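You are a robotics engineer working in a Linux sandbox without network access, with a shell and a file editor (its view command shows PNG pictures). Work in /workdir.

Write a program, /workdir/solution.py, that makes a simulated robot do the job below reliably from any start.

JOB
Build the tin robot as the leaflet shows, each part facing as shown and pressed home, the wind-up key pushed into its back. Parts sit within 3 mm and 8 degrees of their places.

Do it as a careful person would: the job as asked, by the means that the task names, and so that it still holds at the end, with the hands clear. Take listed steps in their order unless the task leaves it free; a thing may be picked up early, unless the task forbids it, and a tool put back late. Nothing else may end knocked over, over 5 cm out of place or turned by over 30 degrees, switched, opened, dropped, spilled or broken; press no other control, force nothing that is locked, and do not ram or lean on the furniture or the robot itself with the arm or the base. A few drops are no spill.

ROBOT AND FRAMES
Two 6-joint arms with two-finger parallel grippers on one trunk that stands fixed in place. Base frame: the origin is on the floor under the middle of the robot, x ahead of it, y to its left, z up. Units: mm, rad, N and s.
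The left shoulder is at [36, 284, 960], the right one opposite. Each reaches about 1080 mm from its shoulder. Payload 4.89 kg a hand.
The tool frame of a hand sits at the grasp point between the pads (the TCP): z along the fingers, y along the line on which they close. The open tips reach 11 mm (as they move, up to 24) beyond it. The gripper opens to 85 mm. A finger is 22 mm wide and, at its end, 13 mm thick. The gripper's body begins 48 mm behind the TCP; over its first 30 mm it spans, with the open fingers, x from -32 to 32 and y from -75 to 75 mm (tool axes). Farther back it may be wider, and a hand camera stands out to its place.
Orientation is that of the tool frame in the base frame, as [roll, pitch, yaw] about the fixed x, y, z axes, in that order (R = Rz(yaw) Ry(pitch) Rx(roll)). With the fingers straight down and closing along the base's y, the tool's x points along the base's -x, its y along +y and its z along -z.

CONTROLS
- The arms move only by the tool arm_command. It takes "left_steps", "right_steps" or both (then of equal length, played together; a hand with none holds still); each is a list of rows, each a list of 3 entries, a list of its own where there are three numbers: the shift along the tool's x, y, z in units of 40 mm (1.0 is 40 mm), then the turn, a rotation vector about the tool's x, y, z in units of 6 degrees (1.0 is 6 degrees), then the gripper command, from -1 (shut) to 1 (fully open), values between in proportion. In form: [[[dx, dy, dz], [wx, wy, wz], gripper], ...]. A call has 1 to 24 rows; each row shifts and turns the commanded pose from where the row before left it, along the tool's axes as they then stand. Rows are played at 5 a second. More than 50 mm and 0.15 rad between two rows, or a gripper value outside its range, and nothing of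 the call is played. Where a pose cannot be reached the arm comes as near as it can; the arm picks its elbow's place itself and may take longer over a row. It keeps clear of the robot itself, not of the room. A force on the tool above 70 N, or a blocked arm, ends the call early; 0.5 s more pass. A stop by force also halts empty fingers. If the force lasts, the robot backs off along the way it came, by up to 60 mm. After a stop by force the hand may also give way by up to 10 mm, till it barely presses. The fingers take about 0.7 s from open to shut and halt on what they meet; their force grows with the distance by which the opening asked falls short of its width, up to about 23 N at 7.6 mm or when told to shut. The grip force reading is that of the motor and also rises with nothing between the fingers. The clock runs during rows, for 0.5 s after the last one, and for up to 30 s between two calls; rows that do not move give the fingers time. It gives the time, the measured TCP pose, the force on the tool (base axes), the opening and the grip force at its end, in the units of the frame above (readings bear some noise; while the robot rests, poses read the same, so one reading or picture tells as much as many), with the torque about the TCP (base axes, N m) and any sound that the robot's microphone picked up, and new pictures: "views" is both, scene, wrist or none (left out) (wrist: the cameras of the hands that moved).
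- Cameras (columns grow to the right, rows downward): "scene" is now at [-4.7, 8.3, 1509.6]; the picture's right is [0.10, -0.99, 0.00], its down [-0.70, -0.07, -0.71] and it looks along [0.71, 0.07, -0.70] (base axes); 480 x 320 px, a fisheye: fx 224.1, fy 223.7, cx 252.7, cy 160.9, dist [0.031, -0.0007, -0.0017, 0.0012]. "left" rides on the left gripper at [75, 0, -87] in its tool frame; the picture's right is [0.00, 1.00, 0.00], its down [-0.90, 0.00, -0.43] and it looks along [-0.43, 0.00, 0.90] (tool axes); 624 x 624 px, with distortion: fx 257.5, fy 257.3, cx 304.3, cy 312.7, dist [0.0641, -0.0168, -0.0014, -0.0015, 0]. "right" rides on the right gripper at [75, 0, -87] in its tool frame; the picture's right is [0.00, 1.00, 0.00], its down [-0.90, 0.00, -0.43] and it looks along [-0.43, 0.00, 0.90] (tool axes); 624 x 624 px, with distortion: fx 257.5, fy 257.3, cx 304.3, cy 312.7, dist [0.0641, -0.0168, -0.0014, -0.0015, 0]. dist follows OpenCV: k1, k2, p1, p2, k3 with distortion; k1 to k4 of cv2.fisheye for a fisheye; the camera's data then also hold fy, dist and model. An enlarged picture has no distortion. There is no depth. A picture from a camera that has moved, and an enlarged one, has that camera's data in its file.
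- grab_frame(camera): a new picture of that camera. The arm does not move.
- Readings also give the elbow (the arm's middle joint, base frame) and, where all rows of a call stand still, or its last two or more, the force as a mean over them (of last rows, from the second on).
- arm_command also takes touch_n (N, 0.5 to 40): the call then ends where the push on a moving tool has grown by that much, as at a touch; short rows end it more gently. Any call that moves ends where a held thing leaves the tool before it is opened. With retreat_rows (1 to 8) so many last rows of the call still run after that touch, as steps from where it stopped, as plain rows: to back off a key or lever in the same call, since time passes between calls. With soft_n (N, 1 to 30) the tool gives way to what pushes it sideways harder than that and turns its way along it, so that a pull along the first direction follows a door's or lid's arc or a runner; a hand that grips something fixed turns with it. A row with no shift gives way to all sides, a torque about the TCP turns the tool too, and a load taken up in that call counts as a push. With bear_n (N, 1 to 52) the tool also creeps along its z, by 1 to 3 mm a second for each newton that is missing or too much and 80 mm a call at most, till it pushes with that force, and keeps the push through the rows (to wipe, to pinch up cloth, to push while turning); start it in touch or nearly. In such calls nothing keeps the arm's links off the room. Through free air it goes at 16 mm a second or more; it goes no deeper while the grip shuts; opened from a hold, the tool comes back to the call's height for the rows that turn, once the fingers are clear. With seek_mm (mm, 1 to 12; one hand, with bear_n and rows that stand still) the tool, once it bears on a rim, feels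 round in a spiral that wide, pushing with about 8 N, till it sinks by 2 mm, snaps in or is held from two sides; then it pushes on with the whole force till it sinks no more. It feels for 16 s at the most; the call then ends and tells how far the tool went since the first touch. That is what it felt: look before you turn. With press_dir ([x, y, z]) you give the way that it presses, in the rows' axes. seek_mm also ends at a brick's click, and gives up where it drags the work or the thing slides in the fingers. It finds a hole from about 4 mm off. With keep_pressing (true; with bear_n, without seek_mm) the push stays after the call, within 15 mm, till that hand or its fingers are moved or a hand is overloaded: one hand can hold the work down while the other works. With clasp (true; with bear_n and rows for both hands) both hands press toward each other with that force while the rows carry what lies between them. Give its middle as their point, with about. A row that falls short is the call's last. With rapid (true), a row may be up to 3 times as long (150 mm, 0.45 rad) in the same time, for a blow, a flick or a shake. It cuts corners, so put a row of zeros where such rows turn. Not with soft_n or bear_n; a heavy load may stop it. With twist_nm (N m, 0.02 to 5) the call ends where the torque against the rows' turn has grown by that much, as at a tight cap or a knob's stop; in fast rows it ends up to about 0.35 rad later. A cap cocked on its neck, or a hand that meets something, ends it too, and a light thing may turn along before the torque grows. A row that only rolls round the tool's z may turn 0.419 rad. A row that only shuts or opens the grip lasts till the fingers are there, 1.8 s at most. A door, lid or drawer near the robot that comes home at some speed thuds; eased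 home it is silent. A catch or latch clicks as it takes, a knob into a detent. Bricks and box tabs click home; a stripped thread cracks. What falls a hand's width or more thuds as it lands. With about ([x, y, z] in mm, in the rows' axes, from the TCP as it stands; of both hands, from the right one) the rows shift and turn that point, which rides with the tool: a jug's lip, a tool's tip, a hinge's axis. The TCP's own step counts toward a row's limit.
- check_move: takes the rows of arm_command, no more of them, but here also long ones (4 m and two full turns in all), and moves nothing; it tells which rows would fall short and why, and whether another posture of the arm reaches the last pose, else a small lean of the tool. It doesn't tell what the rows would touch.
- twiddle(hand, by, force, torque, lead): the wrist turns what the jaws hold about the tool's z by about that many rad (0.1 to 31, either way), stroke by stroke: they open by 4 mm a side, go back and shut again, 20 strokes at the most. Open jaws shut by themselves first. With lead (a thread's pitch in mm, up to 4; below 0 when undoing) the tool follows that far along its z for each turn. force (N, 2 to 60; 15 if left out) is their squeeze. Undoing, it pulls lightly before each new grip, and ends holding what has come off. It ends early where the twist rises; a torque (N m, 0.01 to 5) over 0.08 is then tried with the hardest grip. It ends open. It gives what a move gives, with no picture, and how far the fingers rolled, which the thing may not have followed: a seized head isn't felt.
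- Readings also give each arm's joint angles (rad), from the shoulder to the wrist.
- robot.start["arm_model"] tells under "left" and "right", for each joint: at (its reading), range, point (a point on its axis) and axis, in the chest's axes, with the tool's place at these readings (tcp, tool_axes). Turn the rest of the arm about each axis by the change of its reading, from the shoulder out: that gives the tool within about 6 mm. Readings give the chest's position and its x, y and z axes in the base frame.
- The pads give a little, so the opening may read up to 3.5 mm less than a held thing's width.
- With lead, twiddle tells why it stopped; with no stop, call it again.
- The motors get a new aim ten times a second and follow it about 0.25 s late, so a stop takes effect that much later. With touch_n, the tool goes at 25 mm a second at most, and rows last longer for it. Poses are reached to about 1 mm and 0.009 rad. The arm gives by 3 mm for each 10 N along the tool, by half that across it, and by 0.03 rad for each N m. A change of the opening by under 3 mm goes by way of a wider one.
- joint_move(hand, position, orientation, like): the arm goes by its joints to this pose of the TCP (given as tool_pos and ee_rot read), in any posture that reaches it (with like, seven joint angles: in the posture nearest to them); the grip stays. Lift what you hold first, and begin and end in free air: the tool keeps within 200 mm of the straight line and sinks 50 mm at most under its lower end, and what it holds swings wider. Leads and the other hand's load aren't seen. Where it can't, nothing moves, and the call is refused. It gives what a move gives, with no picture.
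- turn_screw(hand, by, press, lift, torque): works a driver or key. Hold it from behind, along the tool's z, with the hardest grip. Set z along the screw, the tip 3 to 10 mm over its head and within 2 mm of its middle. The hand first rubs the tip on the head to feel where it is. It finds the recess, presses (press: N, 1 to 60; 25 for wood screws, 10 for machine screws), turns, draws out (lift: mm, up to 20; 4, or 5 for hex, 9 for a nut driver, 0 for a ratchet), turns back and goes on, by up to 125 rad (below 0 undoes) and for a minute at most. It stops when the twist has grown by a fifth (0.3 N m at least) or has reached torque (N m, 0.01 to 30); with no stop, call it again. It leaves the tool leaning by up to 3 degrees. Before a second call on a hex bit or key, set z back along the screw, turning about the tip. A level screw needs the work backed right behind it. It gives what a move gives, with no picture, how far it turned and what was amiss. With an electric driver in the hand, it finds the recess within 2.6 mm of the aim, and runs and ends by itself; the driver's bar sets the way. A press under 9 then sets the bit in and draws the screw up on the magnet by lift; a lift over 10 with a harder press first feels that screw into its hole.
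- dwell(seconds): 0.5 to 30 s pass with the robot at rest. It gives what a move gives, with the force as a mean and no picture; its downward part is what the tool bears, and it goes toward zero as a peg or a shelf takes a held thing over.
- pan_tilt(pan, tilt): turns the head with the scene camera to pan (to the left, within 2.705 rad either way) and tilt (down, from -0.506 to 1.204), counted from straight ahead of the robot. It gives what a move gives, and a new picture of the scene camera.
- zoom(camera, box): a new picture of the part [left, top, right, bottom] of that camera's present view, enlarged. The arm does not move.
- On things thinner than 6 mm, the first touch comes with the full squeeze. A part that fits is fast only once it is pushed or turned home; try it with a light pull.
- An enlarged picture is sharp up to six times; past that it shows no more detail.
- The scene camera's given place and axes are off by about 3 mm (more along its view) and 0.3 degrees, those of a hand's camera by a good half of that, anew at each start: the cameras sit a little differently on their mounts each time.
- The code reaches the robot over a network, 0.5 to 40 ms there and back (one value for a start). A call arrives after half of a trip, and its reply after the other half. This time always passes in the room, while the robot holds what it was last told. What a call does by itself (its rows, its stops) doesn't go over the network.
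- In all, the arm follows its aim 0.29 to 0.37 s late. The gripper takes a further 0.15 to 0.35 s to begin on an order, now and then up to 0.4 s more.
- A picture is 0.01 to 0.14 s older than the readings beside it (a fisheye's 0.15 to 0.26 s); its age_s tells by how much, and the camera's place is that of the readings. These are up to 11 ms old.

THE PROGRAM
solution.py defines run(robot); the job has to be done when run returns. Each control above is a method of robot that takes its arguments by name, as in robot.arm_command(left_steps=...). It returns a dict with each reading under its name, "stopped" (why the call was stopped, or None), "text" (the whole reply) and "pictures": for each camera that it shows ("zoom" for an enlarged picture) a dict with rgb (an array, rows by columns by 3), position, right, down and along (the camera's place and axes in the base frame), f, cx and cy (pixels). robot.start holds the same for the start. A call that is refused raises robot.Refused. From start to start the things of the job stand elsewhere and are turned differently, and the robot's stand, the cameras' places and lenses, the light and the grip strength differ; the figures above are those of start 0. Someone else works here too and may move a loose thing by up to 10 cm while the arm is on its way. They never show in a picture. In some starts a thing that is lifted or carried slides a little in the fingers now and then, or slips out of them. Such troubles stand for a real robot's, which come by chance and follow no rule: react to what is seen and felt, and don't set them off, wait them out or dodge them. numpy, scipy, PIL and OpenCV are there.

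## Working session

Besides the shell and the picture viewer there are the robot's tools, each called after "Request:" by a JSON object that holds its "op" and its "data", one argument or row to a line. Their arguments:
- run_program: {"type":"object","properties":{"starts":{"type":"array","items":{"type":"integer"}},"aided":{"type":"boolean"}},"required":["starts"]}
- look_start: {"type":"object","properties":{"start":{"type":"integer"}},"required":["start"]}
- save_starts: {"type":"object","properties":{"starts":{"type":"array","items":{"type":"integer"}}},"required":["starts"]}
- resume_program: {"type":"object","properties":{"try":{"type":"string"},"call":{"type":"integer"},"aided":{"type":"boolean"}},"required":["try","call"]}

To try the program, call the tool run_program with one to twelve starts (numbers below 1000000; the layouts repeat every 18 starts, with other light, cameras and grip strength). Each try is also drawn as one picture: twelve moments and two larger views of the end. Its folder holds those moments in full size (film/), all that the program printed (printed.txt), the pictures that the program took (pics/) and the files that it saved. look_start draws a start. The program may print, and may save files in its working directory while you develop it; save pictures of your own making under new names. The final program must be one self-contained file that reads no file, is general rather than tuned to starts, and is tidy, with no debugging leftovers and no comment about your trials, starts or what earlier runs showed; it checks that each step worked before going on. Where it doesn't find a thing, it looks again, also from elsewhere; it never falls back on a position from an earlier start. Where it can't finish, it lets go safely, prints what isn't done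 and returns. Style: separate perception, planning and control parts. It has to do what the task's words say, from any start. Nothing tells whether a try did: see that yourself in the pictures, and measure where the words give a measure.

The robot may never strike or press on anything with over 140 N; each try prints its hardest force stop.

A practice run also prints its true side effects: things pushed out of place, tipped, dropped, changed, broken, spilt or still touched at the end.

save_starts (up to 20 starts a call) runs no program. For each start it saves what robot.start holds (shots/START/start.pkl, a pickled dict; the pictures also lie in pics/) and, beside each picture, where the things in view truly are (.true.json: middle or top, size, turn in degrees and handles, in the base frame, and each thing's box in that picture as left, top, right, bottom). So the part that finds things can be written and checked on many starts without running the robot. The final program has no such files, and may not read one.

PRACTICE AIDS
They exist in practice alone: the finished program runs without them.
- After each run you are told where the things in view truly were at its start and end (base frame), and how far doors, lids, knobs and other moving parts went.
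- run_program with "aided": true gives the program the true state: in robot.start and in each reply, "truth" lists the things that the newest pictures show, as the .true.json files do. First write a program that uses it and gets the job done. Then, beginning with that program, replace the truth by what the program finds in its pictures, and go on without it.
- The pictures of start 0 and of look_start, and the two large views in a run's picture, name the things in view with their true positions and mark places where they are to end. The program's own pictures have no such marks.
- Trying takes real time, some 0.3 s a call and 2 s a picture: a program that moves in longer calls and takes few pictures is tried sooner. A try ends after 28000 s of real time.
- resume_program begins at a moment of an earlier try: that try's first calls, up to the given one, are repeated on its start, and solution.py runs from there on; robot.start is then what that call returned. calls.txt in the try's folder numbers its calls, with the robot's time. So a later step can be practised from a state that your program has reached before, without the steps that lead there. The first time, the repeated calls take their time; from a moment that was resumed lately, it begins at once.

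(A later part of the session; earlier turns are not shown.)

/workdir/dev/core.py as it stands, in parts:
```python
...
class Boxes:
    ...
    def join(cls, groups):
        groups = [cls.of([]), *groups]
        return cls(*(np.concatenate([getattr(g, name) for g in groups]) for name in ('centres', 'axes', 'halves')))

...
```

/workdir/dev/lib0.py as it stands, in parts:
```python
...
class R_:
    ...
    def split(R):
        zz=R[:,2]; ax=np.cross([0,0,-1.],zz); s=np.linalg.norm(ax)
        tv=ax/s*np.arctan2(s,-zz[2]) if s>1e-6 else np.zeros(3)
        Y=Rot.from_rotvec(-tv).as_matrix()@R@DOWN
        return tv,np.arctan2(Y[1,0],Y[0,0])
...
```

```bash
cd /workdir && cat src/g_job.py
```

```text
# ---------------------------------------------------------------------- job

TILES = ((675, 410), (950, 410), (950, 140), (675, 140))
CAMERA_SLACK = (2.0, 2.0, 3.0, 0.006, 0.006, 0.006, 0.003)
CAMERA_DRIFT = (0.3, 0.3, 0.3, 0.002, 0.002, 0.002, 1e-4)
TOY_SLACK = (2, 2, 0.2, 2e-3, 2e-3, 0.04)
HELD_SLACK = (0.7, 0.5, 0.8, 0.008, 0.015, 0.015)
SLID_SLACK = (3, 0.5, 4, 0.01, 0.12, 0.02)
SEATED_SLACK = (0.4, 0.4, 3.4, 0.03, 0.03, 0.04)
KEY_SLACK = (0.7, 2.5, 0.8, 0.04, 0.1, 0.03)
PART_SEEN, TOY_SEEN, PART_KNOWN = 0.3, 0.24, 0.17
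SIDE_YAWS = ((2.3, 1.9, 1.5), (0.8, 1.2, 0.3), (-0.8, -1.2, -0.3), (-2.3, -1.9, -1.5))
HOVER = 14.0
PATIENCE = 8


def overlook(point):
    """A tool pose from which the camera sees the table far around a point."""
    eye = (viewpoint(np.asarray(point, float), 0, np.radians(70), 400) @ CAMERA_IN_TOOL)[:3, 3]
    tool = tool_at((0, 0, 0), 0, np.radians(20))
    return shift(*eye - apply(tool, CAMERA_IN_TOOL[:3, 3])) @ tool


def around(point, radius):
    """A test of whether points lie within a distance of this one, seen from above."""
    return lambda points: norm((points - point)[..., :2], axis=-1) < radius


class Traveller:
    """Gets the hands about, clear of the things and of each other."""

    def __init__(self, robot):
        self.body = Body(robot)
        self.hands = self.body.hands
        self.world = None

    def obstacles(self):
        return Boxes.join([self.world.obstacles(), OVER_PARTS])

    def route(self, hand, start, goal):
        """A free path, slower and over open table with a load; or None."""
        bulk = hand.other.bulk
        obstacles = Boxes.join([self.obstacles(), bulk])
        if (clearance(hand.name, goal, hand.carried, bulk) or 0) <= 8:
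            return None
        pace, lanes = (25, self.world.lanes(start, goal, hand.load)) if hand.load else (45, ())
        return find_route(hand.name, start, goal, hand.carried, obstacles, pace, lanes)

    def travel(self, hand, goal, lift=False):
        """Go to a pose above the loose parts, if asked after rising straight up; returns whether there was a way."""
        rise = between(hand.tool, LIFT @ hand.tool, 25) if lift else []
        path = self.route(hand, rise[-1] if lift else hand.tool, goal)
        if path and hand.play(rise + rise[-1:] + path + [goal] * 2):
            raise Trouble(f'the {hand.name} hand was stopped on its way')
        return bool(path)

    def go(self, hand, goal, lift=False):
        """Travel, with the other hand making way if need be."""
        if not (self.travel(hand, goal, lift) or self.park(hand.other) and self.travel(hand, goal, lift)):
            raise Trouble(f'the {hand.name} hand has no free way')

    def park(self, hand):
        goal = tool_at((560, hand.sign * 520, 1020))
        return np.abs(goal - hand.tool)[:3, 3].max() < 20 or self.travel(hand, goal)

    def can_stand(self, hand, tool):
        """Whether an empty hand has room to open at a pose, the other hand aside."""
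        boxes = Boxes.join([hand.carried, hand_boxes(OPEN)])
        return strain(hand.name, tool) is not None and clearance(hand.name, tool, boxes, self.obstacles()) > 20

    def headroom(self, hand, tool):
        """How far above a pose the hand is clear of the toy and of whatever may stand on the table."""
        obstacles = Boxes.join([boxes_of(self.world.toy), OVER_PARTS])
        return next((z for z in range(0, 240, 4) if hand.carried.at(shift(z=z) @ tool).gap(obstacles) > 13.5), 0)

    def take_stand(self, hands, target, angles, distance, blockers):
        """Stand one of the hands where it sees a point, from the first of the angles (yaw, elevation) that serves."""
        ring, options = lathe([(12, 4)], target, sides=8), []
        for rank, ((yaw, elevation), hand) in enumerate(itertools.product(angles, hands)):
            pose = viewpoint(target, yaw, elevation, distance)
            if self.can_stand(hand, pose):
                eye = (pose @ CAMERA_IN_TOOL)[:3, 3]
                hidden = sum(t.shape.hides(apply(inv(t.pose), ring), apply(inv(t.pose), eye)).sum() for t in blockers)
                options.append((rank / len(hands) + 2 * hidden, hand, pose))
        for _, hand, pose in sorted(options, key=lambda option: option[0]):
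            if np.abs(pose - hand.tool)[:3, 3].max() < 15 or self.travel(hand, pose) or \
                    len(hands) > 1 and self.park(hand.other) and self.travel(hand, pose):
                hand.fingers(OPEN)
                return hand
        return None

    def nearest_first(self, point):
        return sorted(self.hands.values(), key=lambda hand: -hand.sign * point[1])


class Observer(Traveller):
    """Takes pictures from fitting places and keeps the world up to date with them."""

    surveyed = False

    def wide_views(self):
        """Pictures of the whole table, taken with both hands."""
        if self.world:
            for hand in self.hands.values():
                self.go(hand, overlook((TILES[0][0], hand.sign * TILES[0][1], TABLE_Z)))
                hand.fingers(OPEN)
        views = []
        for x, y in TILES:
            points = {name: (x, hand.sign * y, TABLE_Z) for name, hand in self.hands.items()}
            self.body.together({name: overlook(point) for name, point in points.items()})
            views += [self.hands[name].look(point, 205) for name, point in points.items()]
        return views

    def close_view(self, thing, yaws, radius):
        """A list with a close picture of a loose part, taken toward one of the yaws; empty if no hand gets there."""
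        angles = itertools.product(yaws, (0.7, 0.95))
        hand = self.take_stand(self.nearest_first(thing.middle), thing.middle, angles, 220, self.world.others(thing))
        return [hand.look(thing.middle, radius)] if hand else []

    def look_around(self):
        """Find everything anew; what is missing is sought from other sides as well."""
        views = self.wide_views()
        if not self.surveyed:
            self.survey(views)
        self.update(views)
        for contest in (False, True, False):
            self.search(views, contest)
        for (x, y), side in itertools.product(TILES[::-1], SIDES):
            point, aside = np.array([x, side * y, TABLE_Z]), np.random.default_rng().choice(SIDES)
            angles = itertools.product((aside, -aside, aside / 2), (1.0, 0.8))
            if self.world.missing and (hand := self.take_stand(self.nearest_first(point), point, angles, 400, ())):
                self.search([hand.look(point, 190)])

    def survey(self, views):
        """Find the parts, correct both cameras on them, and tell fronts from backs."""
        self.world = world = World(Room(views))
        world.loose += find_parts(views, PARTS, world.room.holds)
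        self.calibrate(views)
        self.calibrate(views + [view for hand in self.hands.values() for view in self.circle(hand)])
        for thing in world.loose:
            self.tell_front(thing)
        self.surveyed = True

    def calibrate(self, views):
        """Fit the loose parts and both cameras' errors together."""
        groups = [on_its_rest(thing, 5, 0.1) for thing in self.world.loose]
        fit(groups, views, camera_slack=CAMERA_SLACK, reach=4.0, gap=2.0)
        for view in views:
            self.hands[view.camera].error = view.error

    def circle(self, hand):
        """Close pictures of one large part from several sides, or of another if that one is gone."""
        def stands(thing):
            poses = [viewpoint(thing.middle, yaw, elevation, distance) for yaw, elevation, distance in
                     ((np.pi / 2, 0.95, 190), (0, 0.7, 200), (-np.pi / 2, 0.95, 190), (np.pi, 1.15, 250))]
            poses = [pose for pose in poses if self.can_stand(hand, pose)]
            return sorted(poses, key=lambda pose: solve_arm(hand.name, pose)[0][5])

        views, large = [], [thing for thing in self.world.loose if thing.kind not in ROUND]
        large.sort(key=lambda thing: -len(stands(thing)) - thing.shape.radius / 50 - hand.sign * thing.middle[1] / 400)
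        for target in large[:3]:
            for pose in stands(target):
                self.go(hand, pose)
                view = hand.look(target.middle, 100)
                if polish(Thing(target.kind, target.pose), [view], self.world.others(target)) < 0.45:
                    break
                views.append(view)
            else:
                break
        return views

    def tell_front(self, thing):
        """Look squarely at a part that is nearly alike in front and behind; returns whether no doubt is left."""
        if thing.kind not in BADGES or thing.front_known or not thing.upright:
            return True
        others, ways = self.world.others(thing), (thing, turned_round(thing))
        for asides in ((0.2, -0.2), (0.7, -0.7), (1.1, -1.1)):
            yaws = [yaw_of(thing.pose) - side * np.pi / 2 + aside for aside in asides for side in SIDES]
            for view in self.close_view(thing, yaws, 2 * thing.shape.radius):
                for way in ways:
                    polish(way, [view], others)
                lead = badge_evidence(ways[0], view, others) - badge_evidence(ways[1], view, others)
                if abs(lead) > DECISIVE:
                    thing.pose, thing.front_known = ways[int(lead < 0)].pose, True
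                    return True
        return False

    def update(self, views):
        """Measure the toy again, and forget the loose parts that are no longer in their places."""
        def tried(stand):
            toy = Group(toy_at(stand, len(world.toy)), (6, 6, 0.01, 1e-4, 1e-4, 0.1))
            seek(toy, views, world.loose)
            fit([toy], views, world.loose, reach=0.9, gap=2.0)
            return toy.share, toy.things

        world = self.world
        world.hunches.clear()
        if len(world.toy) == 1:
            world.loose.append(world.toy.pop())
        if world.toy:
            fits = [tried(on_table(*world.stand[:2, 3], yaw_of(world.stand)))]
            if fits[0][0] < PART_SEEN:
                seeds = [p for view in views for p in proposals(view, ['feet'], around(world.stand[:3, 3], 160))]
                seeds.sort(key=lambda seed: -seed[0])
                fits += [tried(feet.pose @ turn(z=flip)) for _, feet in seeds[:5] for flip in (0, np.pi)]
            world.toy = max(fits, key=lambda found: found[0])[1]
        world.loose = [thing for thing in world.loose if polish(thing, views, world.others(thing)) > 0.55]

    def search(self, views, contest=False):
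        """Look for the missing parts, if asked also where loose ones are believed to be."""
        world = self.world
        known = world.toy + world.hunches + ([] if contest else world.loose)
        for find in find_parts(views, world.missing.elements(), world.room.holds, known, toppled=True):
            self.examine(find)

    def examine(self, find):
        """Make out from all round what lies where a part seems to be, and how it lies."""
        world = self.world
        world.loose = [thing for thing in world.loose if not overlaps(find, [thing])]
        close = [view for yaws in SIDE_YAWS for view in self.close_view(find, yaws, max(75, 2 * find.shape.radius))]
        thing, sureness = identify(close, sorted(world.missing), around(find.middle, 55), world.things)
        if sureness > PART_KNOWN and lies_within(thing, world.room.holds):
            world.loose.append(thing)
            self.tell_front(thing)
        else:
            world.hunches.append(find)

    def sight(self, hand, thing):
        """Measure a part on the table from close by; one that is not there is forgotten."""
        view, group = hand.look(thing.middle, thing.shape.radius + 18), on_its_rest(thing, 2.0, 0.05)
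        seek(group, [view], self.world.things, 600)
        fit([group], [view], self.world.things, reach=0.5)
        if group.share < PART_SEEN:
            self.world.loose.remove(thing)
            raise Trouble(f'the {thing.kind} is not where it should be')

    def watch(self, hand, step):
        """Stand a free hand where its camera sees a step's seat from the side."""
        seat = (self.world.stand @ withdrawn(step, step.depth))[:3, 3]
        azimuths = (100, 85, 70) if step.kind == 'key' else (45, 60, 30, 75)
        angles = np.radians(list(itertools.product(azimuths, (20, 32)))) * (-hand.sign, 1)
        self.take_stand([hand], seat, angles, 290, self.world.loose)

    def toy_group(self, step):
        """The toy, set level about a step's seat, as a group that may have slid, most of all along a sideways push."""
        world, seat = self.world, step.seat[:3, 3]
        stand = on_table(*apply(world.stand, seat)[:2], yaw_of(world.stand)) @ shift(-seat[0], -seat[1])
        world.toy = toy_at(stand, len(world.toy))
        return Group(world.toy, np.add(TOY_SLACK, (0, 2 * step.side[1], 0, 0, 0, 0)), stand)

    def line_up(self, hand, step):
        """Measure the toy and a hand's load with both cameras."""
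        load, toy = hand.load, self.toy_group(step)
        load.pose = hand.tool @ hand.hold
        point = ((self.world.stand @ withdrawn(step, step.depth - 10))[:3, 3] + load.middle) / 2
        radius = max(60, norm(load.middle - point) + load.shape.radius + 8)
        views = [each.look(point, radius) for each in (hand, hand.other)]
        blockers, part = self.world.things + [load], Group([load], HELD_SLACK, hand.tool)
        seek(toy, views, blockers, 600)
        seek(part, views, blockers, 600)
        fit([toy, part], views, blockers, CAMERA_DRIFT, reach=0.9)
        slid = Group([Thing(load.kind, load.pose)], SLID_SLACK, hand.tool @ shift(z=fingertip(hand.width) - 8))
        seek(slid, views, self.world.things)
        fit([slid], views, self.world.things, reach=0.9)
        if slid.share > part.share + 0.05:
            part, load.pose = slid, slid.things[0].pose
        if toy.share < TOY_SEEN or part.share < PART_SEEN:
            raise Trouble(f'the toy or the held {load.kind} is not as expected')
        hand.hold = inv(hand.tool) @ load.pose
        if faces_away(load, views, self.world.things):
            load.front_known = False
            raise Trouble(f'the held {load.kind} faces the wrong way')

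    def offsets(self, views, indices):
        """How these parts of the toy are shifted and turned about their middles, in the toy's axes; None if unseen."""
        def tried(step, thing, roll):
            centre = shift(*thing.middle) @ turn(z=yaw_of(world.stand))
            guess = centre @ shift(*np.multiply(step.side, 1.5)) @ turn(y=roll)
            copy = Thing(thing.kind, guess @ inv(centre) @ thing.pose)
            part = Group([copy], KEY_SLACK if step.kind == 'key' else SEATED_SLACK, guess)
            seek(part, views, world.others(thing), 900)
            fit([part], views, world.others(thing), reach=0.9)
            return part.share, inv(centre) @ copy.pose @ inv(thing.pose) @ centre

        world, toy, results = self.world, self.toy_group(STEPS[indices[0]]), []
< truncated lines 288-342 >
...2))
        hand.glide(*((shift(z=z) @ tool, pace) for z, pace in legs), touch_n=3)
        if hand.tool[2, 3] > tool[2, 3] + 14:
            hand.glide((LIFT @ tool, 20))
            return False
        thing.pose = shift(*(hand.tool - tool)[:2, 3]) @ pose
        hand.let_go(hand.grasp.opening, LIFT[2, 3])
        if thing.resting:
            self.world.loose.append(thing)
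            self.sight(hand, thing)
        else:
            self.look_around()
        return True

    def move(self, thing, grasp, pose):
        """Take a part and set it down at a pose; one that was righted is examined again."""
        toppled = not thing.upright
        if not self.put_down(self.take(thing, grasp), pose):
            raise Trouble(f'something stands where the {thing.kind} was to go')
        if toppled and thing.upright and thing in self.world.loose:
            self.examine(thing)

    def nudge(self, thing):
        """Push a part that cannot be taken, or made out, a little aside, and look how it lies then."""
        plan = self.world.plan_nudge(thing)
        if not plan:
            raise Trouble(f'there is no way to get at the {thing.kind}')
        name, start, end = plan
        hand = self.hands[name]
        hand.fingers(0)
        self.go(hand, LIFT @ start)
        if not hand.glide((shift(z=LIFT[2, 3] - 8) @ start, 12), (start, 5), touch_n=4):
            hand.glide((end, 5), touch_n=8)
        hand.rise(LIFT[2, 3])
        self.world.loose = [other for other in self.world.loose if other is not thing]
        self.look_around()

    def set_free(self, hand):
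        """Get a hand that met trouble up into free air, and empty."""
        if height := self.headroom(hand, hand.tool):
            hand.rise(height)
        if not hand.load:
            return
        hand.load.pose, blocked = hand.tool @ hand.hold, []
        spots = self.world.free_spots(hand.load, laid(hand.load.kind, hand.grasp.pose))
        for pose in itertools.chain.from_iterable(spots):
            room = access(hand.name, pose @ inv(hand.hold), hand.grasp.opening, self.world.obstacles())
            if room > 6 and all(norm((pose - other)[:2, 3]) > 90 for other in blocked):
                if self.put_down(hand, pose, lift=False):
                    return
                blocked.append(pose)
        hand.glide((shift(z=TABLE_Z - hand.tool[2, 3]) @ hand.tool, 5), touch_n=3)
        hand.let_go(hand.grasp.opening, LIFT[2, 3])

    def clear_site(self):
        for thing in self.world.in_the_way():
            if plan := self.world.plan_betterment(thing):
                self.move(*plan)


class Builder(Handler):
    """Carries out the steps in their order, checking each."""

    def __init__(self, robot):
        super().__init__(robot)
        self.doubts = set()

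    def loose(self, kind):
        """The loose parts of a kind, upright ones first; with none, something that may be one is nudged."""
        for hunch in [hunch for hunch in self.world.hunches if hunch.kind == kind][:1]:
            if not any(thing.kind == kind for thing in self.world.loose):
                self.nudge(hunch)
        parts = [thing for thing in self.world.loose if thing.kind == kind]
        if not parts:
            raise Trouble(f'the {kind} is not to be seen')
        return sorted(parts, key=lambda thing: not thing.upright)

    def make_handier(self, thing):
        if plan := self.world.plan_betterment(thing):
            self.move(*plan)
        else:
            self.nudge(thing)

    def lay_foundation(self):
        """Stand the foot unit on the site, facing the robot."""
        world = self.world
        for _ in range(5):
            feet, = self.loose('feet')
            off = inv(world.site) @ feet.pose
            if norm(off[:3, 3]) < 10 and norm(rotvec(off)) < 0.1:
                world.loose.remove(feet)
                world.toy.append(feet)
                return
            askew = [world.site @ turn(z=yaw) for yaw in YAWS[1:]]
            if plan := world.plan_move(feet, np.eye(4), [[world.site], askew]):
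                self.move(feet, *plan)
            else:
                self.make_handier(feet)
        raise Trouble('the foot unit cannot be brought to the site')

    def fetch(self, step):
        """Take a part for a step, first standing it up or moving it to a better place if need be."""
        for _ in range(5):
            parts = self.loose(step.kind)
            options = [(cost, thing, grasp) for thing in parts if self.tell_front(thing)
                       for cost, grasp in self.world.fitting_grasps(thing, step)]
            if options:
                _, thing, grasp = min(options, key=lambda option: option[0])
                self.watch(self.hands[grasp.hand].other, step)
                return self.take(thing, grasp)
            self.make_handier(parts[0])
        raise Trouble(f'the {step.kind} cannot be gripped for fitting')

    def aim(self, hand, step, distance):
        """The tool pose that holds the load so far short of its seat; a panel keeps off the chest till it is low."""
        off = shift(y=-4) if step.kind == 'panel' and distance > step.depth + 8 else np.eye(4)
        return self.world.stand @ off @ withdrawn(step, distance) @ inv(hand.hold)

    def short(self, hand, step):
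        """How far a hand's load is short of its seat."""
        return (inv(self.world.stand) @ hand.tool @ hand.hold - step.seat)[:3, 3] @ step.side

    def present(self, hand, step):
        """Bring the load to just before its seat."""
        hover = self.aim(hand, step, step.depth + HOVER)
        height = self.headroom(hand, hover) if step.side[2] else 0
        self.go(hand, shift(z=height) @ hover, lift=True)
        if height:
            hand.glide((shift(z=height - 4) @ hover, 12), (hover, 5), touch_n=4)
        self.watch(hand.other, step)

    def lower_in(self, hand, step):
        """Ease the load down into its seat, nudging it past a rim; returns whether it is well in."""
        enough = min(step.depth - 3, 9) if step.catch else 4
        for _ in range(3):
            stages = ((step.depth - 3, 1.5), (2.5, 4), (-0.7, 1.5))
            hand.glide(*((self.aim(hand, step, distance), pace) for distance, pace in stages
                         if distance < self.short(hand, step) - 0.5), touch_n=3)
            before = self.short(hand, step)
            if before > enough:
                hand.bear(6)
            if not enough < self.short(hand, step) < before - 2:
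                break
        return self.short(hand, step) <= enough

    def slide_in(self, hand, step):
        """Push the load in from the side, looking between stages as the toy may slide; returns whether it is home."""
        for distance in (step.depth / 2, -1, -1):
            hand.glide((self.aim(hand, step, distance), 2), touch_n=3)
            self.line_up(hand, step)
            if not 1.2 < self.short(hand, step) < step.depth - 14:
                break
        return self.short(hand, step) < 2.2

    def insert(self, hand, step):
        """Line the load up and put it in, or else draw it back; returns whether it is in."""
        done = False
        try:
            self.line_up(hand, step)
            hand.settle(self.aim(hand, step, step.depth + 3))
            done = self.lower_in(hand, step) if step.side[2] else self.slide_in(hand, step)
        finally:
            way = step.depth + HOVER - self.short(hand, step)
            if not done and hand.load and way > 2:
                hand.glide((shift(*self.world.stand[:3, :3] @ step.side * way) @ hand.tool, 6))
        return done

    def fit_part(self, step):
        """Fetch a part, put it in and press it home; returns the hand, now empty."""
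        hand = self.fetch(step)
        self.present(hand, step)
        self.body.sounds.clear()
        if not any(self.insert(hand, step) for _ in range(3)):
            raise Trouble(f'the {step.kind} does not go in')
        for force in (7, 12, 15):
            if force <= step.catch and ('snap' not in self.body.sounds or self.unlatched(self.built + 1)):
                hand.bear(force)
        self.world.toy = toy_at(self.world.stand, len(self.world.toy) + 1)
        hand.let_go(hand.grasp.width + 12, 50)
        return hand

    def push(self, step, force=0):
        """Tap a part of the toy down with the fingertips, and bear on it if a force is given; returns the hand."""
        width, tools = pushes(step)
        options = [(hand, self.world.stand @ tool) for hand in self.hands.values() for tool in tools]
        hand, tool = min(options, key=lambda option: strain(option[0].name, option[1]) or np.inf)
        hand.asked = width
        height = max(self.headroom(hand, tool), 28)
        self.go(hand, shift(z=height) @ tool)
        hand.glide((shift(z=height - 4) @ tool, 12), (shift(z=10) @ tool, 4), (shift(z=-12) @ tool, 2), touch_n=3)
        if force:
            hand.bear(force)
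        hand.glide((shift(z=height) @ tool, 12))
        return hand

    def secure(self, hand, step):
        """See that the toy's newest part is home, pushing it if need be; returns whether it is, or None if unseen."""
        forces = [0, 0.7 * step.catch, step.catch] if step.catch else [6] * step.side[2]
        while (short := self.inspect(hand.other)) is not None:
            home = short < 2 and ('snap' in self.body.sounds or not step.catch)
            if home or not forces:
                return home
            hand = self.push(step, forces.pop(0))
        return None

    def do_step(self):
        """Add the leaflet's next part to the toy, and see that it sits."""
        world, index = self.world, len(self.world.toy)
        step, home = STEPS[index], None
        if step.kind in world.missing:
            # A part that slipped may have fallen into its seat.
            world.toy = toy_at(world.stand, index + 1)
            home = self.secure(self.nearest_first((world.stand @ step.seat)[:3, 3])[0], step)
            del world.toy[index + (home is not None):]
        if home is None:
            home = self.secure(self.fit_part(step), step)
        if home is None:
            del world.toy[index:]
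            self.look_around()
            if step.kind not in world.missing or len(world.toy) < index:
                raise Trouble(f'the {step.kind} did not stay in its seat')
            world.toy = toy_at(world.stand, index + 1)
        if not home:
            self.doubts.add(index)
        if 'pop' in self.body.sounds:
            self.relatch()

    def unlatched(self, count):
        """How many catches of a toy of so many parts do not hold, by what was heard."""
        return max(sum(step.catch > 0 for step in STEPS[:count]) - self.body.latched, 0)

    def relatch(self):
        """Tap the parts in turn till every catch has taken; hard pressing would only spring others."""
        for force, step in itertools.product((0, 5, 0), exposed_catches(self.built)):
            if self.unlatched(self.built):
                self.push(step, force)

    def press_bow(self, hand, height):
        """Press the key's bow on a hand's side down to a height above the key's seat."""
        tool = self.world.stand @ bow_press(hand.sign, height)
        above = shift(z=22) @ tool
        hand.asked = 0
        self.go(hand, above @ shift(z=-70))
        if not hand.glide((above, 6), (shift(z=8) @ tool, 3), touch_n=3):
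            hand.settle(shift(z=8) @ tool)
            hand.glide((tool, 0.7), touch_n=3)
        hand.glide((above, 4), (above @ shift(z=-70), 12))

    def level_key(self):
        """Set the key's bows level, as the jolts of later steps roll it on its shaft."""
        hand, height = self.hands[HANDS[0]], 3.4
        for attempt in range(8):
            offset, = self.offsets([self.side_view(hand.other, KEY)], [KEY])
            if offset is None or abs(roll := rotvec(offset)[1]) < 0.06:
                return
            if attempt:
                height -= np.clip(9 * roll * hand.sign, -1.5, 1.5)
            hand = max(self.hands.values(), key=lambda each: each.sign * roll)
            self.watch(hand.other, STEPS[KEY])
            self.press_bow(hand, height)

    def review(self):
        """Look at the finished toy from both sides, and note what is out of its seat, askew or facing backward."""
        middle, views = apply(self.world.stand, (0, 0, 120)), []
        for hand, azimuths in zip(self.hands.values(), ((-40, -55), (95, 80))):
            if self.take_stand([hand], middle, np.radians(list(itertools.product(azimuths, (20, 32)))), 340, ()):
                views.append(hand.look(middle, 135))
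        indices = [k for k in range(1, len(STEPS)) if PARTS[k] not in ('motor', 'collar')]
        for k, offset in zip(indices, self.offsets(views, indices)):
            thing = self.world.toy[k]
            amiss = offset is not None and (offset[:3, 3] @ STEPS[k].side > 3 or norm(rotvec(offset)) > np.radians(8))
            if amiss or faces_away(thing, views, self.world.others(thing)):
                self.doubts.add(k)

    def work(self, mistrust):
        """Build on from whatever state things are in; with mistrust, the next part is made out anew."""
        if self.world:
            for hand in self.hands.values():
                self.set_free(hand)
            if mistrust:
                self.world.loose = [thing for thing in self.world.loose if thing.kind not in PARTS[self.built:][:1]]
        self.look_around()
        if self.world.site is None:
            self.world.choose_site()
        self.clear_site()
        if not self.world.toy:
            self.lay_foundation()
        while len(self.world.toy) < len(STEPS):
            self.do_step()
        self.relatch()
        self.level_key()
        self.review()

    @property
    def built(self):
        return len(self.world.toy) if self.world else 0

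    def build(self):
        """Work till the toy is done, or till trouble has come too often at one step; then withdraw and report."""
        troubles = collections.Counter()
        try:
            while troubles[self.built] < PATIENCE:
                try:
                    self.work(mistrust=troubles[self.built] > 1)
                    break
                except (Trouble, ValueError) as trouble:
                    print(f'Trouble: {trouble}.')
                    troubles[self.built] += 1
        finally:
            hands = self.hands.values() if self.world else ()
            for action, hand in itertools.product((self.set_free, self.park), hands):
                with contextlib.suppress(Trouble):
                    action(hand)
            print(f'Not fitted: {", ".join(PARTS[self.built:]) or "nothing"}.')
            print(f'Fitted, but in doubt: {", ".join(PARTS[k] for k in sorted(self.doubts)) or "nothing"}.')
            print(f'Catches not heard to hold: {self.unlatched(self.built)}.')


def run(robot):
    Builder(robot).build()
```

```bash
cd /workdir && for s in 25 26; do python3 - <<EOF
L=[l.split() for l in open('runs/038_start$s/calls.txt')]
out=[];run=0;t0=0
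for l in L:
    if l[3]=='arm_command':
        run+=1
    else:
        if run: out.append(f'{run}a')
        run=0
        out.append(f'z{l[0]}@{float(l[1]):.0f}')
print(' '.join(out[60:]));print()
EOF
done; sed -n 288,342p src/g_job.py
```

```text
z105@234 5a z111@248 z112@248 6a z119@258 3a z123@266 4a z128@279 z129@279 8a z138@293 2a z141@298 4a z146@307 z147@307 1a z149@309 z150@309 1a z152@311 z153@311 1a z155@314 z156@314 1a z158@325 2a z161@331 1a z163@335 1a z165@339 2a z168@376 4a z173@388 z174@388 6a z181@400 2a z184@408 5a z190@423 z191@423 6a z198@432 1a z200@435 3a z204@446 z205@446 4a z210@453 4a z215@464 6a z222@481 z223@481 6a z230@492 2a z233@497 6a z240@515 z241@515 4a z246@523 2a z249@533 5a z255@548 z256@548 2a z259@553 z260@553 1a z262@556 z263@556 2a z266@560 2a z269@570 6a z276@588 3a z280@596 4a z285@611 z286@611 4a z291@619 2a z294@626 5a z300@642 z301@642 4a z306@650 3a z310@658 7a z318@675 z319@675 4a z324@683 2a z327@688 6a z334@702 z335@703 4a z340@710 2a z343@716 5a z349@732 z350@732 10a z361@747 2a z364@754 4a z369@767 z370@767 8a z379@780 2a z382@786 7a z390@802 z391@802 6a z398@811 2a z401@817 6a z408@832 z409@832 6a z416@841 2a z419@846 6a z426@863 2a z429@870 1a z431@872

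z104@228 6a z111@243 z112@243 4a z117@254 3a z121@262 4a z126@276 z127@276 4a z132@287 3a z136@297 5a z142@314 z143@314 6a z150@324 3a z154@332 5a z160@346 z161@346 6a z168@355 3a z172@364 6a z179@382 z180@382 6a z187@394 3a z191@403 6a z198@423 z199@423 6a z206@434 4a z211@447 6a z218@467 z219@467 2a z222@472 z223@472 1a z225@476 z226@476 2a z229@480 2a z232@489 4a z237@506 z238@506 5a z244@517 3a z248@525 5a z254@540 z255@540 4a z260@548 24a z285@601 5a z291@618 z292@618 4a z297@626 3a z301@634 4a z306@648 z307@648 8a z316@660 1a z318@663 5a z324@679 z325@679 10a z336@694 2a z339@701 4a z344@714 z345@714 10a z356@730 3a z360@738 5a z366@752 z367@752 7a z375@765 1a z377@772 7a z385@790 3a z389@797 5a z395@812 z396@812 7a z404@825 43a z448@919 8a z457@944 5a z463@959 7a z471@983 4a z476@998 2a z479@1005 1a z481@1007

        seek(toy, views, world.things, 600)
        fit([toy], views, world.things, reach=0.9, gap=1.5)
        for k in indices:
            rolls = np.linspace(-0.8, 0.8, 9) if k == KEY else (0,)
            share, offset = max((tried(STEPS[k], world.toy[k], roll) for roll in rolls), key=lambda found: found[0])
            results.append(offset if share >= PART_SEEN else None)
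        return results

    def side_view(self, hand, index):
        """A picture of a part of the toy from a hand's side."""
        self.watch(hand, STEPS[index])
        thing = self.world.toy[index]
        return hand.look(thing.middle, max(60, thing.shape.radius + 20))

    def inspect(self, watcher):
        """How far the toy's newest part is short of its seat, or None; in doubt the other hand looks as well."""
        index, views = len(self.world.toy) - 1, []
        for hand in (watcher, watcher.other):
            views.append(self.side_view(hand, index))
            offset, = self.offsets(views, [index])
            short = None if offset is None else offset[:3, 3] @ STEPS[index].side
            if short is not None and short < 1.5:
                break
        return short


class Handler(Observer):
    """Takes parts from the table and sets them down."""

    def take(self, thing, grasp):
        """Measure a part from above and shut the fingers on it; returns the hand."""
        hand = self.hands[grasp.hand]
        thing.pose, hand.asked = grasp.pose, grasp.opening
        self.go(hand, LIFT @ thing.pose @ grasp.grip)
        self.sight(hand, thing)
        tool = thing.pose @ grasp.grip
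        if hand.glide((shift(z=LIFT[2, 3] - 8) @ tool, 12), (tool, 5), touch_n=6):
            raise Trouble(f'something is in the way of the {thing.kind}')
        hand.settle(tool, 0.8)
        self.world.loose.remove(thing)
        for width in (grasp.width - 10, 0) if grasp.width > 30 else (0,):
            hand.fingers(width)
            if not -3.5 < hand.width - grasp.width < 2.5:
                hand.fingers(grasp.opening)
                self.world.misses.append(grasp.grip)
                raise Trouble(f'the fingers did not find the {thing.kind}')
        missed = (inv(hand.tool) @ tool)[:3, 3]
        hand.load, hand.grasp, hand.hold = thing, grasp, shift(missed[0], 0, missed[2]) @ inv(grasp.grip)
        return hand

    def put_down(self, hand, pose, lift=True):
        """Lower the load to a pose on the table and let go; returns False if something else is there."""
        thing, tool = hand.load, pose @ inv(hand.hold)
        self.go(hand, LIFT @ tool, lift)
        legs = ((LIFT[2, 3] - 8, 12), (8, 5), (-30, 2))
```

```bash
cd /workdir && cat src/f_control.py; grep -n "def exposed_catches" -A14 src/*.py; grep -n "def pushes" -A22 src/*.py; grep -n "^STEPS" -B22 -A26 src/d_plan.py
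```

```text
# ------------------------------------------------------------------ control

class Trouble(Exception):
    """A step did not go as planned."""


class Hand:
    """One arm with its gripper and camera. Its load, if any, has the pose hold in the tool frame."""

    def __init__(self, body, name):
        self.body, self.name, self.sign = body, name, 1 if name == 'left' else -1
        self.lens = body.robot.start['pictures'][name]
        self.error, self.offset, self.looks = np.zeros(7), np.zeros(3), 0
        self.asked = OPEN
        self.load = self.hold = self.grasp = None

    def reading(self, name):
        return self.body.state[f'{self.name}_{name}']

    @property
    def other(self):
        return self.body.hands[HANDS[self.name == HANDS[0]]]

    @property
    def tool(self):
        """The tool's pose as read, brought in line with the camera's."""
        pose = shift(*self.offset + self.reading('tool_pos'))
        pose[:3, :3] = Rotation.from_euler('xyz', self.reading('ee_rot')).as_matrix()
        return pose

    @property
    def width(self):
        return self.reading('grip_width')

    @property
    def carried(self):
        """Boxes round the hand and its load, in the tool frame."""
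        if self.load:
            return Boxes.join([hand_boxes(round(self.width)), PART_BOXES[self.load.kind].at(self.hold)])
        return Boxes.join([hand_boxes(round(self.width)), hand_boxes(round(self.asked))])

    @property
    def bulk(self):
        """Ample boxes round the forearm, the hand and its load."""
        solved = solve_arm(self.name, self.tool)
        boxes = Boxes.join([self.carried.at(self.tool), *(solved[1:] if solved else ())])
        return Boxes(boxes.centres, boxes.axes, boxes.halves + 14)

    def check_load(self):
        """Notice a load that has left the fingers, or that hangs in them by a thinner place."""
        load = self.load
        if load and self.width < self.grasp.width - 5:
            top = apply(self.hold, load.shape.points)[:, 2].min()
            self.hold = shift(z=max(fingertip(self.width) - 3 - top, 0)) @ self.hold
            self.load, self.grasp = load if self.width > 1.5 else None, self.grasp._replace(width=self.width)
            raise Trouble(f'the {load.kind} slipped')

    def rows(self, path):
        """The rows of an arm command that lead through these poses."""
        rows, before, gripper = [], self.tool, 2 * self.asked / OPEN - 1
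        for pose in path:
            step = inv(before) @ pose
            rows.append([(step[:3, 3] / 40).tolist(), (rotvec(step) / np.radians(6)).tolist(), gripper])
            before = pose
        return rows

    def play(self, path, **options):
        """Follow a path; returns why the arm stopped early, or None."""
        while path:
            stopped = self.body.command({self.name: self.rows(path[:24])}, **options)
            if stopped:
                return stopped
            path = path[24:] and between(self.tool, path[24]) + path[25:]
        return None

    def glide(self, *legs, **options):
        """Go straight and compliantly along legs, each a pose and the mm a row."""
        path = [self.tool]
        for pose, step in legs:
            path += between(path[-1], pose, step)
        return self.play(path[1:], soft_n=30, **options)

    def rise(self, height):
        self.glide((shift(z=height) @ self.tool, 20))

    def settle(self, target, within=0.45):
        """Correct the tool's pose till it reads as the target."""
        for _ in range(3):
            off = inv(target) @ self.tool
            if norm(off[:2, 3]) < within and abs(off[2, 3]) < 2 * within and norm(rotvec(off)) < 0.01:
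                break
            self.glide((target, 12))

    def fingers(self, width):
        self.asked = float(np.clip(width, 0, OPEN))
        if abs(self.width - self.asked) > 1:
            self.play([self.tool] * 2)

    def let_go(self, width, height):
        """Open the fingers so wide, and rise clear of the load."""
        self.load = None
        self.fingers(width)
        self.rise(height)

    def bear(self, force, rows=5, **options):
        """Press along the tool's z."""
        self.play([self.tool] * rows, bear_n=force, **options)

    def look(self, point, radius):
        """An enlarged picture of the ball around a point."""
        local = apply(inv(self.tool @ CAMERA_IN_TOOL), point)
        flat = local[:2] / max(local[2], 20)
        k1, k2 = self.lens['dist'][:2]
        spread = min(flat @ flat, 2.0)
        bent = flat * (1 + k1 * spread + k2 * spread ** 2)
        size = len(self.lens['rgb'])
        half = int(np.clip(radius / max(local[2], 20) * self.lens['f'] * np.sqrt(1 + spread), size / 12, size / 2 - 1))
        pixel = bent * self.lens['f'] + (self.lens['cx'], self.lens['cy'])
        u, v = np.clip(pixel, half, size - half).astype(int).tolist()
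        reply = self.body.call('zoom', camera=self.name, box=[u - half, v - half, u + half, v + half])
        picture = reply['pictures']['zoom']
        self.looks += 1
        self.offset = self.offset + (picture['position'] - (self.tool @ CAMERA_IN_TOOL)[:3, 3]) / self.looks
        hands = [(hand.name, hand.tool, hand.width) for hand in self.body.hands.values()]
        return View(picture, self.name, self.error, hands)


class Body:
    """The robot with its latest readings, the sounds heard lately, and the count of catches that hold."""

    def __init__(self, robot):
        self.robot, self.state, self.sounds, self.latched = robot, robot.start, set(), 0
        self.hands = {name: Hand(self, name) for name in HANDS}

    def call(self, control, **arguments):
        """Use one of the robot's controls, and note what was heard: a catch snaps as it takes, pops as it lets go."""
        try:
            reply = getattr(self.robot, control)(**arguments)
        except self.robot.Refused as refusal:
            raise Trouble(f'a call was refused: {refusal}') from refusal
        heard = re.findall(r'\w+', ' '.join(re.findall(r'heard:(.*)', reply['text'])))
        self.sounds.update(heard)
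        self.latched += heard.count('snap') - heard.count('pop')
        return reply

    def command(self, rows, **options):
        """Play rows for one or both hands; returns why the arms stopped early, or None."""
        self.state = self.call('arm_command', **{name + '_steps': r for name, r in rows.items()}, **options)
        for hand in self.hands.values():
            hand.check_load()
        return self.state['stopped']

    def together(self, goals):
        """Move both hands straight to their goals through open air."""
        paths = {name: between(self.hands[name].tool, goal) for name, goal in goals.items()}
        count = max(map(len, paths.values())) + 2
        for first in range(0, count, 24):
            rows = {name: self.hands[name].rows((path + path[-1:] * count)[first:min(first + 24, count)])
                    for name, path in paths.items()}
            if self.command(rows):
                raise Trouble('an arm was stopped in open air')
src/e_grasp.py:172:def exposed_catches(count):
src/e_grasp.py-173-    """The steps, the latest first, of those parts with a catch that the fingertips can get at in a toy of so many."""
src/e_grasp.py-174-    toy = toy_at(np.eye(4), count)
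src/e_grasp.py-175-    for k in reversed(range(count)):
src/e_grasp.py-176-        width, tools = pushes(STEPS[k])
src/e_grasp.py-177-        others = boxes_of(toy[:k] + toy[k + 1:])
src/e_grasp.py-178-        if STEPS[k].catch and all(hand_boxes(round(width)).at(tool).gap(others) > 2 for tool in tools):
src/e_grasp.py-179-            yield STEPS[k]
src/e_grasp.py-180-
src/e_grasp.py-181-
src/e_grasp.py-182-def bow_press(sign, height):
src/e_grasp.py-183-    """The pose, in the frame of the feet, of a shut hand that leans in from one side onto the key's nearer bow."""
src/e_grasp.py-184-    edge = STEPS[KEY].seat @ shift(-14 * sign, 34, height)
src/e_grasp.py-185-    return edge @ turn(y=-0.96 * sign) @ across('x', 0) @ shift(0, -13 * sign, -fingertip(0))
src/e_grasp.py-186-
src/e_grasp.py:164:def pushes(step):
src/e_grasp.py-165-    """The opening, and the tool's poses in the frame of the feet, with which the fingertips rest on a seated part."""
src/e_grasp.py-166-    grip = GRIPS[step.kind]
src/e_grasp.py-167-    width = grip.width - 14 if grip.width > 20 else 0
src/e_grasp.py-168-    top = step.seat @ shift(grip.x, grip.y, SHAPES[step.kind].high[2] + fingertip(width))
src/e_grasp.py-169-    return width, [top @ across(grip.axis, flip) for flip in (0, np.pi)]
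src/e_grasp.py-170-
src/e_grasp.py-171-
src/e_grasp.py-172-def exposed_catches(count):
src/e_grasp.py-173-    """The steps, the latest first, of those parts with a catch that the fingertips can get at in a toy of so many."""
src/e_grasp.py-174-    toy = toy_at(np.eye(4), count)
src/e_grasp.py-175-    for k in reversed(range(count)):
src/e_grasp.py-176-        width, tools = pushes(STEPS[k])
src/e_grasp.py-177-        others = boxes_of(toy[:k] + toy[k + 1:])
src/e_grasp.py-178-        if STEPS[k].catch and all(hand_boxes(round(width)).at(tool).gap(others) > 2 for tool in tools):
src/e_grasp.py-179-            yield STEPS[k]
src/e_grasp.py-180-
src/e_grasp.py-181-
src/e_grasp.py-182-def bow_press(sign, height):
src/e_grasp.py-183-    """The pose, in the frame of the feet, of a shut hand that leans in from one side onto the key's nearer bow."""
src/e_grasp.py-184-    edge = STEPS[KEY].seat @ shift(-14 * sign, 34, height)
src/e_grasp.py-185-    return edge @ turn(y=-0.96 * sign) @ across('x', 0) @ shift(0, -13 * sign, -fingertip(0))
src/e_grasp.py-186-
```

```bash
cd /workdir; cat dev/trace.py; cat dev/x_pop.py; grep -c "pop" runs/*/trace.txt | grep -v ":0"
```

```text
# ---- development harness (not part of the final program)
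import pickle, time, traceback, os, copy
np.set_printoptions(precision=1, suppress=True, linewidth=200)
RESUME = None
STOP_AFTER = None
_B = [None]; _N = [0]; _PIC = [0]; _TAG = ['']
_out = open('trace.txt', 'w')
def say(*a):
    b = _B[0]
    print(f"[{b.body.state['time']:.0f} c{_N[0]}]" if b else '', *a, file=_out, flush=True)
def P(p): return f'{p[:3,3]} r{np.degrees(rotvec(p))}'
class Counting:
    def __init__(s, r): s._r = r; s.start = r.start; s.Refused = r.Refused
    def __getattr__(s, n):
        f = getattr(s._r, n)
        def g(**k):
            _N[0] += 1; rep = f(**k)
            if n != 'zoom':
                extra = [l[:50] for l in rep['text'].split('\n') if not any(x in l for x in ('_tool_pos', '_ee_rot', '_ft_force', '_torque', '_grip_width', '_grasp_force', 'joint angles', '_elbow', 'chest ', 'head pan', 'time:', 'mean force', 'joints allow', 'stops so far'))]
                if extra or rep['stopped'] or 'bear_n' in k:
                    h = 'left' if 'left_steps' in k else 'right'
                    say('   >', h[0], {a: b for a, b in k.items() if 'steps' not in a}, np.array(rep[h + '_ft_force']), 'w', rep[h + '_grip_width'], 'z', rep[h + '_tool_pos'][2], ' | '.join(extra), '' if not rep['stopped'] or rep['stopped'][:20] in rep['text'] else rep['stopped'])
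            return rep
        return g
_look = Hand.look
def look(self, point, radius):
    v = _look(self, point, radius); v.n = _PIC[0]; _PIC[0] += 1
    d = norm((self.tool @ CAMERA_IN_TOOL)[:3, 3] - v.given[:3, 3])
    if d > 1.6: say('   moving picture', v.n, round(d, 2))
    dump(v, []); return v
Hand.look = look
def dump(v, things):
    os.makedirs('v', exist_ok=True)
    pickle.dump((_TAG[0], dict(rgb=cv2.imencode('.jpg', v.rgb, [1, 97, cv2.IMWRITE_JPEG_SAMPLING_FACTOR, cv2.IMWRITE_JPEG_SAMPLING_FACTOR_444])[1], given=v.given, gf=v.given_focal, c=v.centre, hands=v.hands, camera=v.camera, error=v.error), [(t.kind, t.pose) for t in things]), open(f'v/{v.n}.pkl', 'wb'))
_seek = seek
def seek(group, views, *a, **k):
    if not hasattr(group, 'p0'): group.p0 = group.things[0].pose
    return _seek(group, views, *a, **k)
_fit = fit
def fit(groups, views, *a, **k):
    for g in groups:
        if not hasattr(g, 'p0'): g.p0 = g.things[0].pose
    _fit(groups, views, *a, **k)
    if len(groups) > 3:
        say('  calib', {v.camera: f'{v.error[:3]} {np.degrees(v.error[3:6]).round(2).tolist()} {1000*v.error[6]:.1f}' for v in views}, 'shares', ' '.join(f'{g.things[0].kind[:3]}{g.share*100:.0f}' for g in groups))
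    else:
        say('  fit', _TAG[0], [v.n for v in views], ' | '.join(f'{g.things[-1].kind if len(g.things)==1 else "toy"} {g.share:.2f}/{g.length:.0f} {P(inv(g.frame) @ g.things[0].pose @ inv(g.p0) @ g.frame)}' for g in groups))
    for v in views: dump(v, [t for g in groups for t in g.things])
def wrapm(name, before=None, after=None):
    f = getattr(Builder, name)
    def g(self, *a, **k):
        old = _TAG[0]; _TAG[0] = name
        if before: before(self, *a, **k)
        try: r = f(self, *a, **k)
        except Trouble as e:
            if not getattr(e, 'said', 0): say('TROUBLE in', name, e); e.said = 1
            raise
        finally: _TAG[0] = old
        if after: after(self, r, *a, **k)
        return r
    setattr(Builder, name, g)
def save(self, name):
    st = dict(world=self.world, hands={n: {k: v for k, v in h.__dict__.items() if k != 'body'} for n, h in self.hands.items()}, extra={k: v for k, v in self.__dict__.items() if k not in ('body', 'hands', 'world') and k[0] != '_'}, n=_N[0])
    class Pk(pickle.Pickler):
        def reducer_override(s, o):
            if type(o).__name__ in ('World', 'Room', 'Thing', 'Boxes'): return _blank, (type(o).__name__,), o.__dict__
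            if type(o).__name__ in ('Grasp', 'Step'): return _tuple, (type(o).__name__, tuple(o))
            return NotImplemented
        def persistent_id(s, o): return o.__name__ if o is _blank or o is _tuple else None
    Pk(open(f's{_N[0]}.pkl', 'wb')).dump(st); say('== state', name, f'call {_N[0]} cpu {time.process_time():.0f}')
def _blank(n): return globals()[n].__new__(globals()[n])
def _tuple(n, t): return globals()[n](*t)
def load(self, path):
    class Up(pickle.Unpickler):
        def persistent_load(s, n): return globals()[n]
    st = Up(open(path, 'rb')).load(); self.world = st['world']; self.__dict__.update(st['extra']); _N[0] = st['n']
    for n, d in st['hands'].items(): self.hands[n].__dict__.update(d)
class Stop(BaseException): pass
def at_step(self):
    save(self, f'{len(self.world.toy)} {PARTS[len(self.world.toy)]}')
    if STOP_AFTER is not None and len(self.world.toy) > STOP_AFTER: raise Stop
def lst(T): return '; '.join(f'{t.kind} {t.middle[0]:.1f},{t.middle[1]:.1f},{np.degrees(yaw_of(t.pose)):.0f}' + ('' if t.upright else f' up{t.pose[2,:3]}') for t in T)
def pre_look(s):
    if s.world: save(s, 'look_around')
    s._known = {id(t) for t in s.world.loose} if s.world else set(); s._keep = list(s.world.loose) if s.world else []
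def surveyed(s, r):
    say('found', lst([t for t in s.world.loose if id(t) not in s._known]), 'MISSING' * bool(s.world.missing), *s.world.missing.elements()); s._keep = []
wrapm('lay_foundation', lambda s: save(s, 'foundation'))
wrapm('do_step', at_step)
wrapm('take', None, lambda s, h, t, g: say('  took', lst([t]), h.name, f'w {h.width} ({g.width:.1f}) tilt {np.degrees(np.arccos(min(1,-h.tool[2,2]))):.0f}', P(h.hold @ g.grip)))
wrapm('insert', None, lambda s, r, h, st: say(f'  insert {r}', P(inv(s.world.toy[0].pose @ st.seat) @ h.tool @ h.hold)))
wrapm('offsets', None, lambda s, r, v, ks: say('  offs', [x.n for x in v], '; '.join(f'{PARTS[k]} ' + ('None' if x is None else P(x)) for k, x in zip(ks, r))))
wrapm('press_bow', lambda s, h, z: say('  BOW', h.name, round(float(z), 1)))
wrapm('nudge', lambda s, t: say('  NUDGE', lst([t])))
wrapm('push', lambda s, st, f=0: say('  PUSH', st.kind, st.seat[0, 3], f, 'unlatched', s.unlatched(s.built)))
wrapm('put_down', lambda s, h, p, **k: say('  put', lst([Thing(h.load.kind, p)]), f'tilt {np.degrees(np.arccos(min(1,-(p@inv(h.hold))[2,2]))):.0f}'))
for _n in ('line_up', 'go', 'tell_front', 'set_free', 'inspect', 'search', 'review', 'work', 'circle'): wrapm(_n)
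wrapm('look_around', pre_look, surveyed)
_fingers = Hand.fingers
def fingers(self, width):
    _fingers(self, width)
    if _TAG[0] == 'take' and width < 1: say('   shut', self.width)
Hand.fingers = fingers
_find = find_parts
def find_parts(views, wanted, allowed, known=(), toppled=False):
    wanted = list(wanted); r = _find(views, wanted, allowed, known, toppled)
    if wanted and toppled:
        say('  find', wanted, [getattr(v, 'n', 0) for v in views], [(lst([t]), round(x, 2)) for t, x in r.items()])
        for v in views: dump(v, list(r))
    return r
_ident = identify
def identify(views, kinds, allowed, known):
    t0 = time.process_time(); t, s = _ident(views, kinds, allowed, known)
    say('  ident', kinds, [v.n for v in views], lst([t]) if t else None, round(float(s), 2), f'{time.process_time()-t0:.0f}s')
    for v in views: dump(v, [t] if t else [])
    return t, s
_badge = badge_evidence
def badge_evidence(t, v, b):
    r = _badge(t, v, b)
    if r: say('  badge', lst([t]), v.n, round(float(r), 2)); dump(v, [t])
    return r
TIME_CAP = 2200
_check = Hand.check_load
def check_load(self):
    if self.body.state['time'] > TIME_CAP and not _STOPPED: _STOPPED.append(1); raise Stop
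    if self.load and self.width < self.grasp.width - 5: say('  SLIP', self.load.kind, 'w', self.width, self.tool[:3, 3])
    _check(self)
_STOPPED = []
Hand.check_load = check_load
_run = run
def run(robot):
    global RESUME
    if robot.start.get('time', 1) < 0.5: RESUME = None
    if RESUME: robot.start['pictures'] = {h: None for h in HANDS}
    init = Builder.__init__
    def init2(self, r):
        init(self, r)
        if RESUME:
            load(self, RESUME)
            if 'left_tool_pos' not in self.body.state: self.body.state = r.dwell(seconds=0.5)
        _B[0] = self
    Builder.__init__ = init2
    try: _run(Counting(robot))
    except Stop: pass
    except Exception: say(traceback.format_exc()); print(traceback.format_exc()[-600:])
    b = _B[0]; save(b, 'end')
    if b.world and b.world.toy: say('toy', P(b.world.toy[0].pose))
    print('parts', len(b.world.toy), 'time', b.body.state['time'], 'calls', _N[0], 'cpu', round(time.process_time()))

_sec = Builder.secure
def secure(self, hand, step):
    r = _sec(self, hand, step); k = len(self.world.toy) - 1
    if k in POPS:
        say('INJECT'); self.push(STEPS[POPS[k][0]], POPS[k][1]); say('after inject', self.unlatched(self.built))
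    return r
Builder.secure = secure
_rl = Builder.relatch
def relatch(self):
    _rl(self); say('RELATCHED', self.unlatched(self.built), self.body.latched)
Builder.relatch = relatch
POPS = {5: (5, 26), 8: (7, 22), 10: (10, 26), 11: (11, 6), 12: (12, 12), 13: (11, 12), 15: (15, 26)}
runs/033_start16/trace.txt:1
runs/036_start1/trace.txt:5
runs/036_start15/trace.txt:6
runs/037_start6/trace.txt:4
runs/037_start8/trace.txt:3
```

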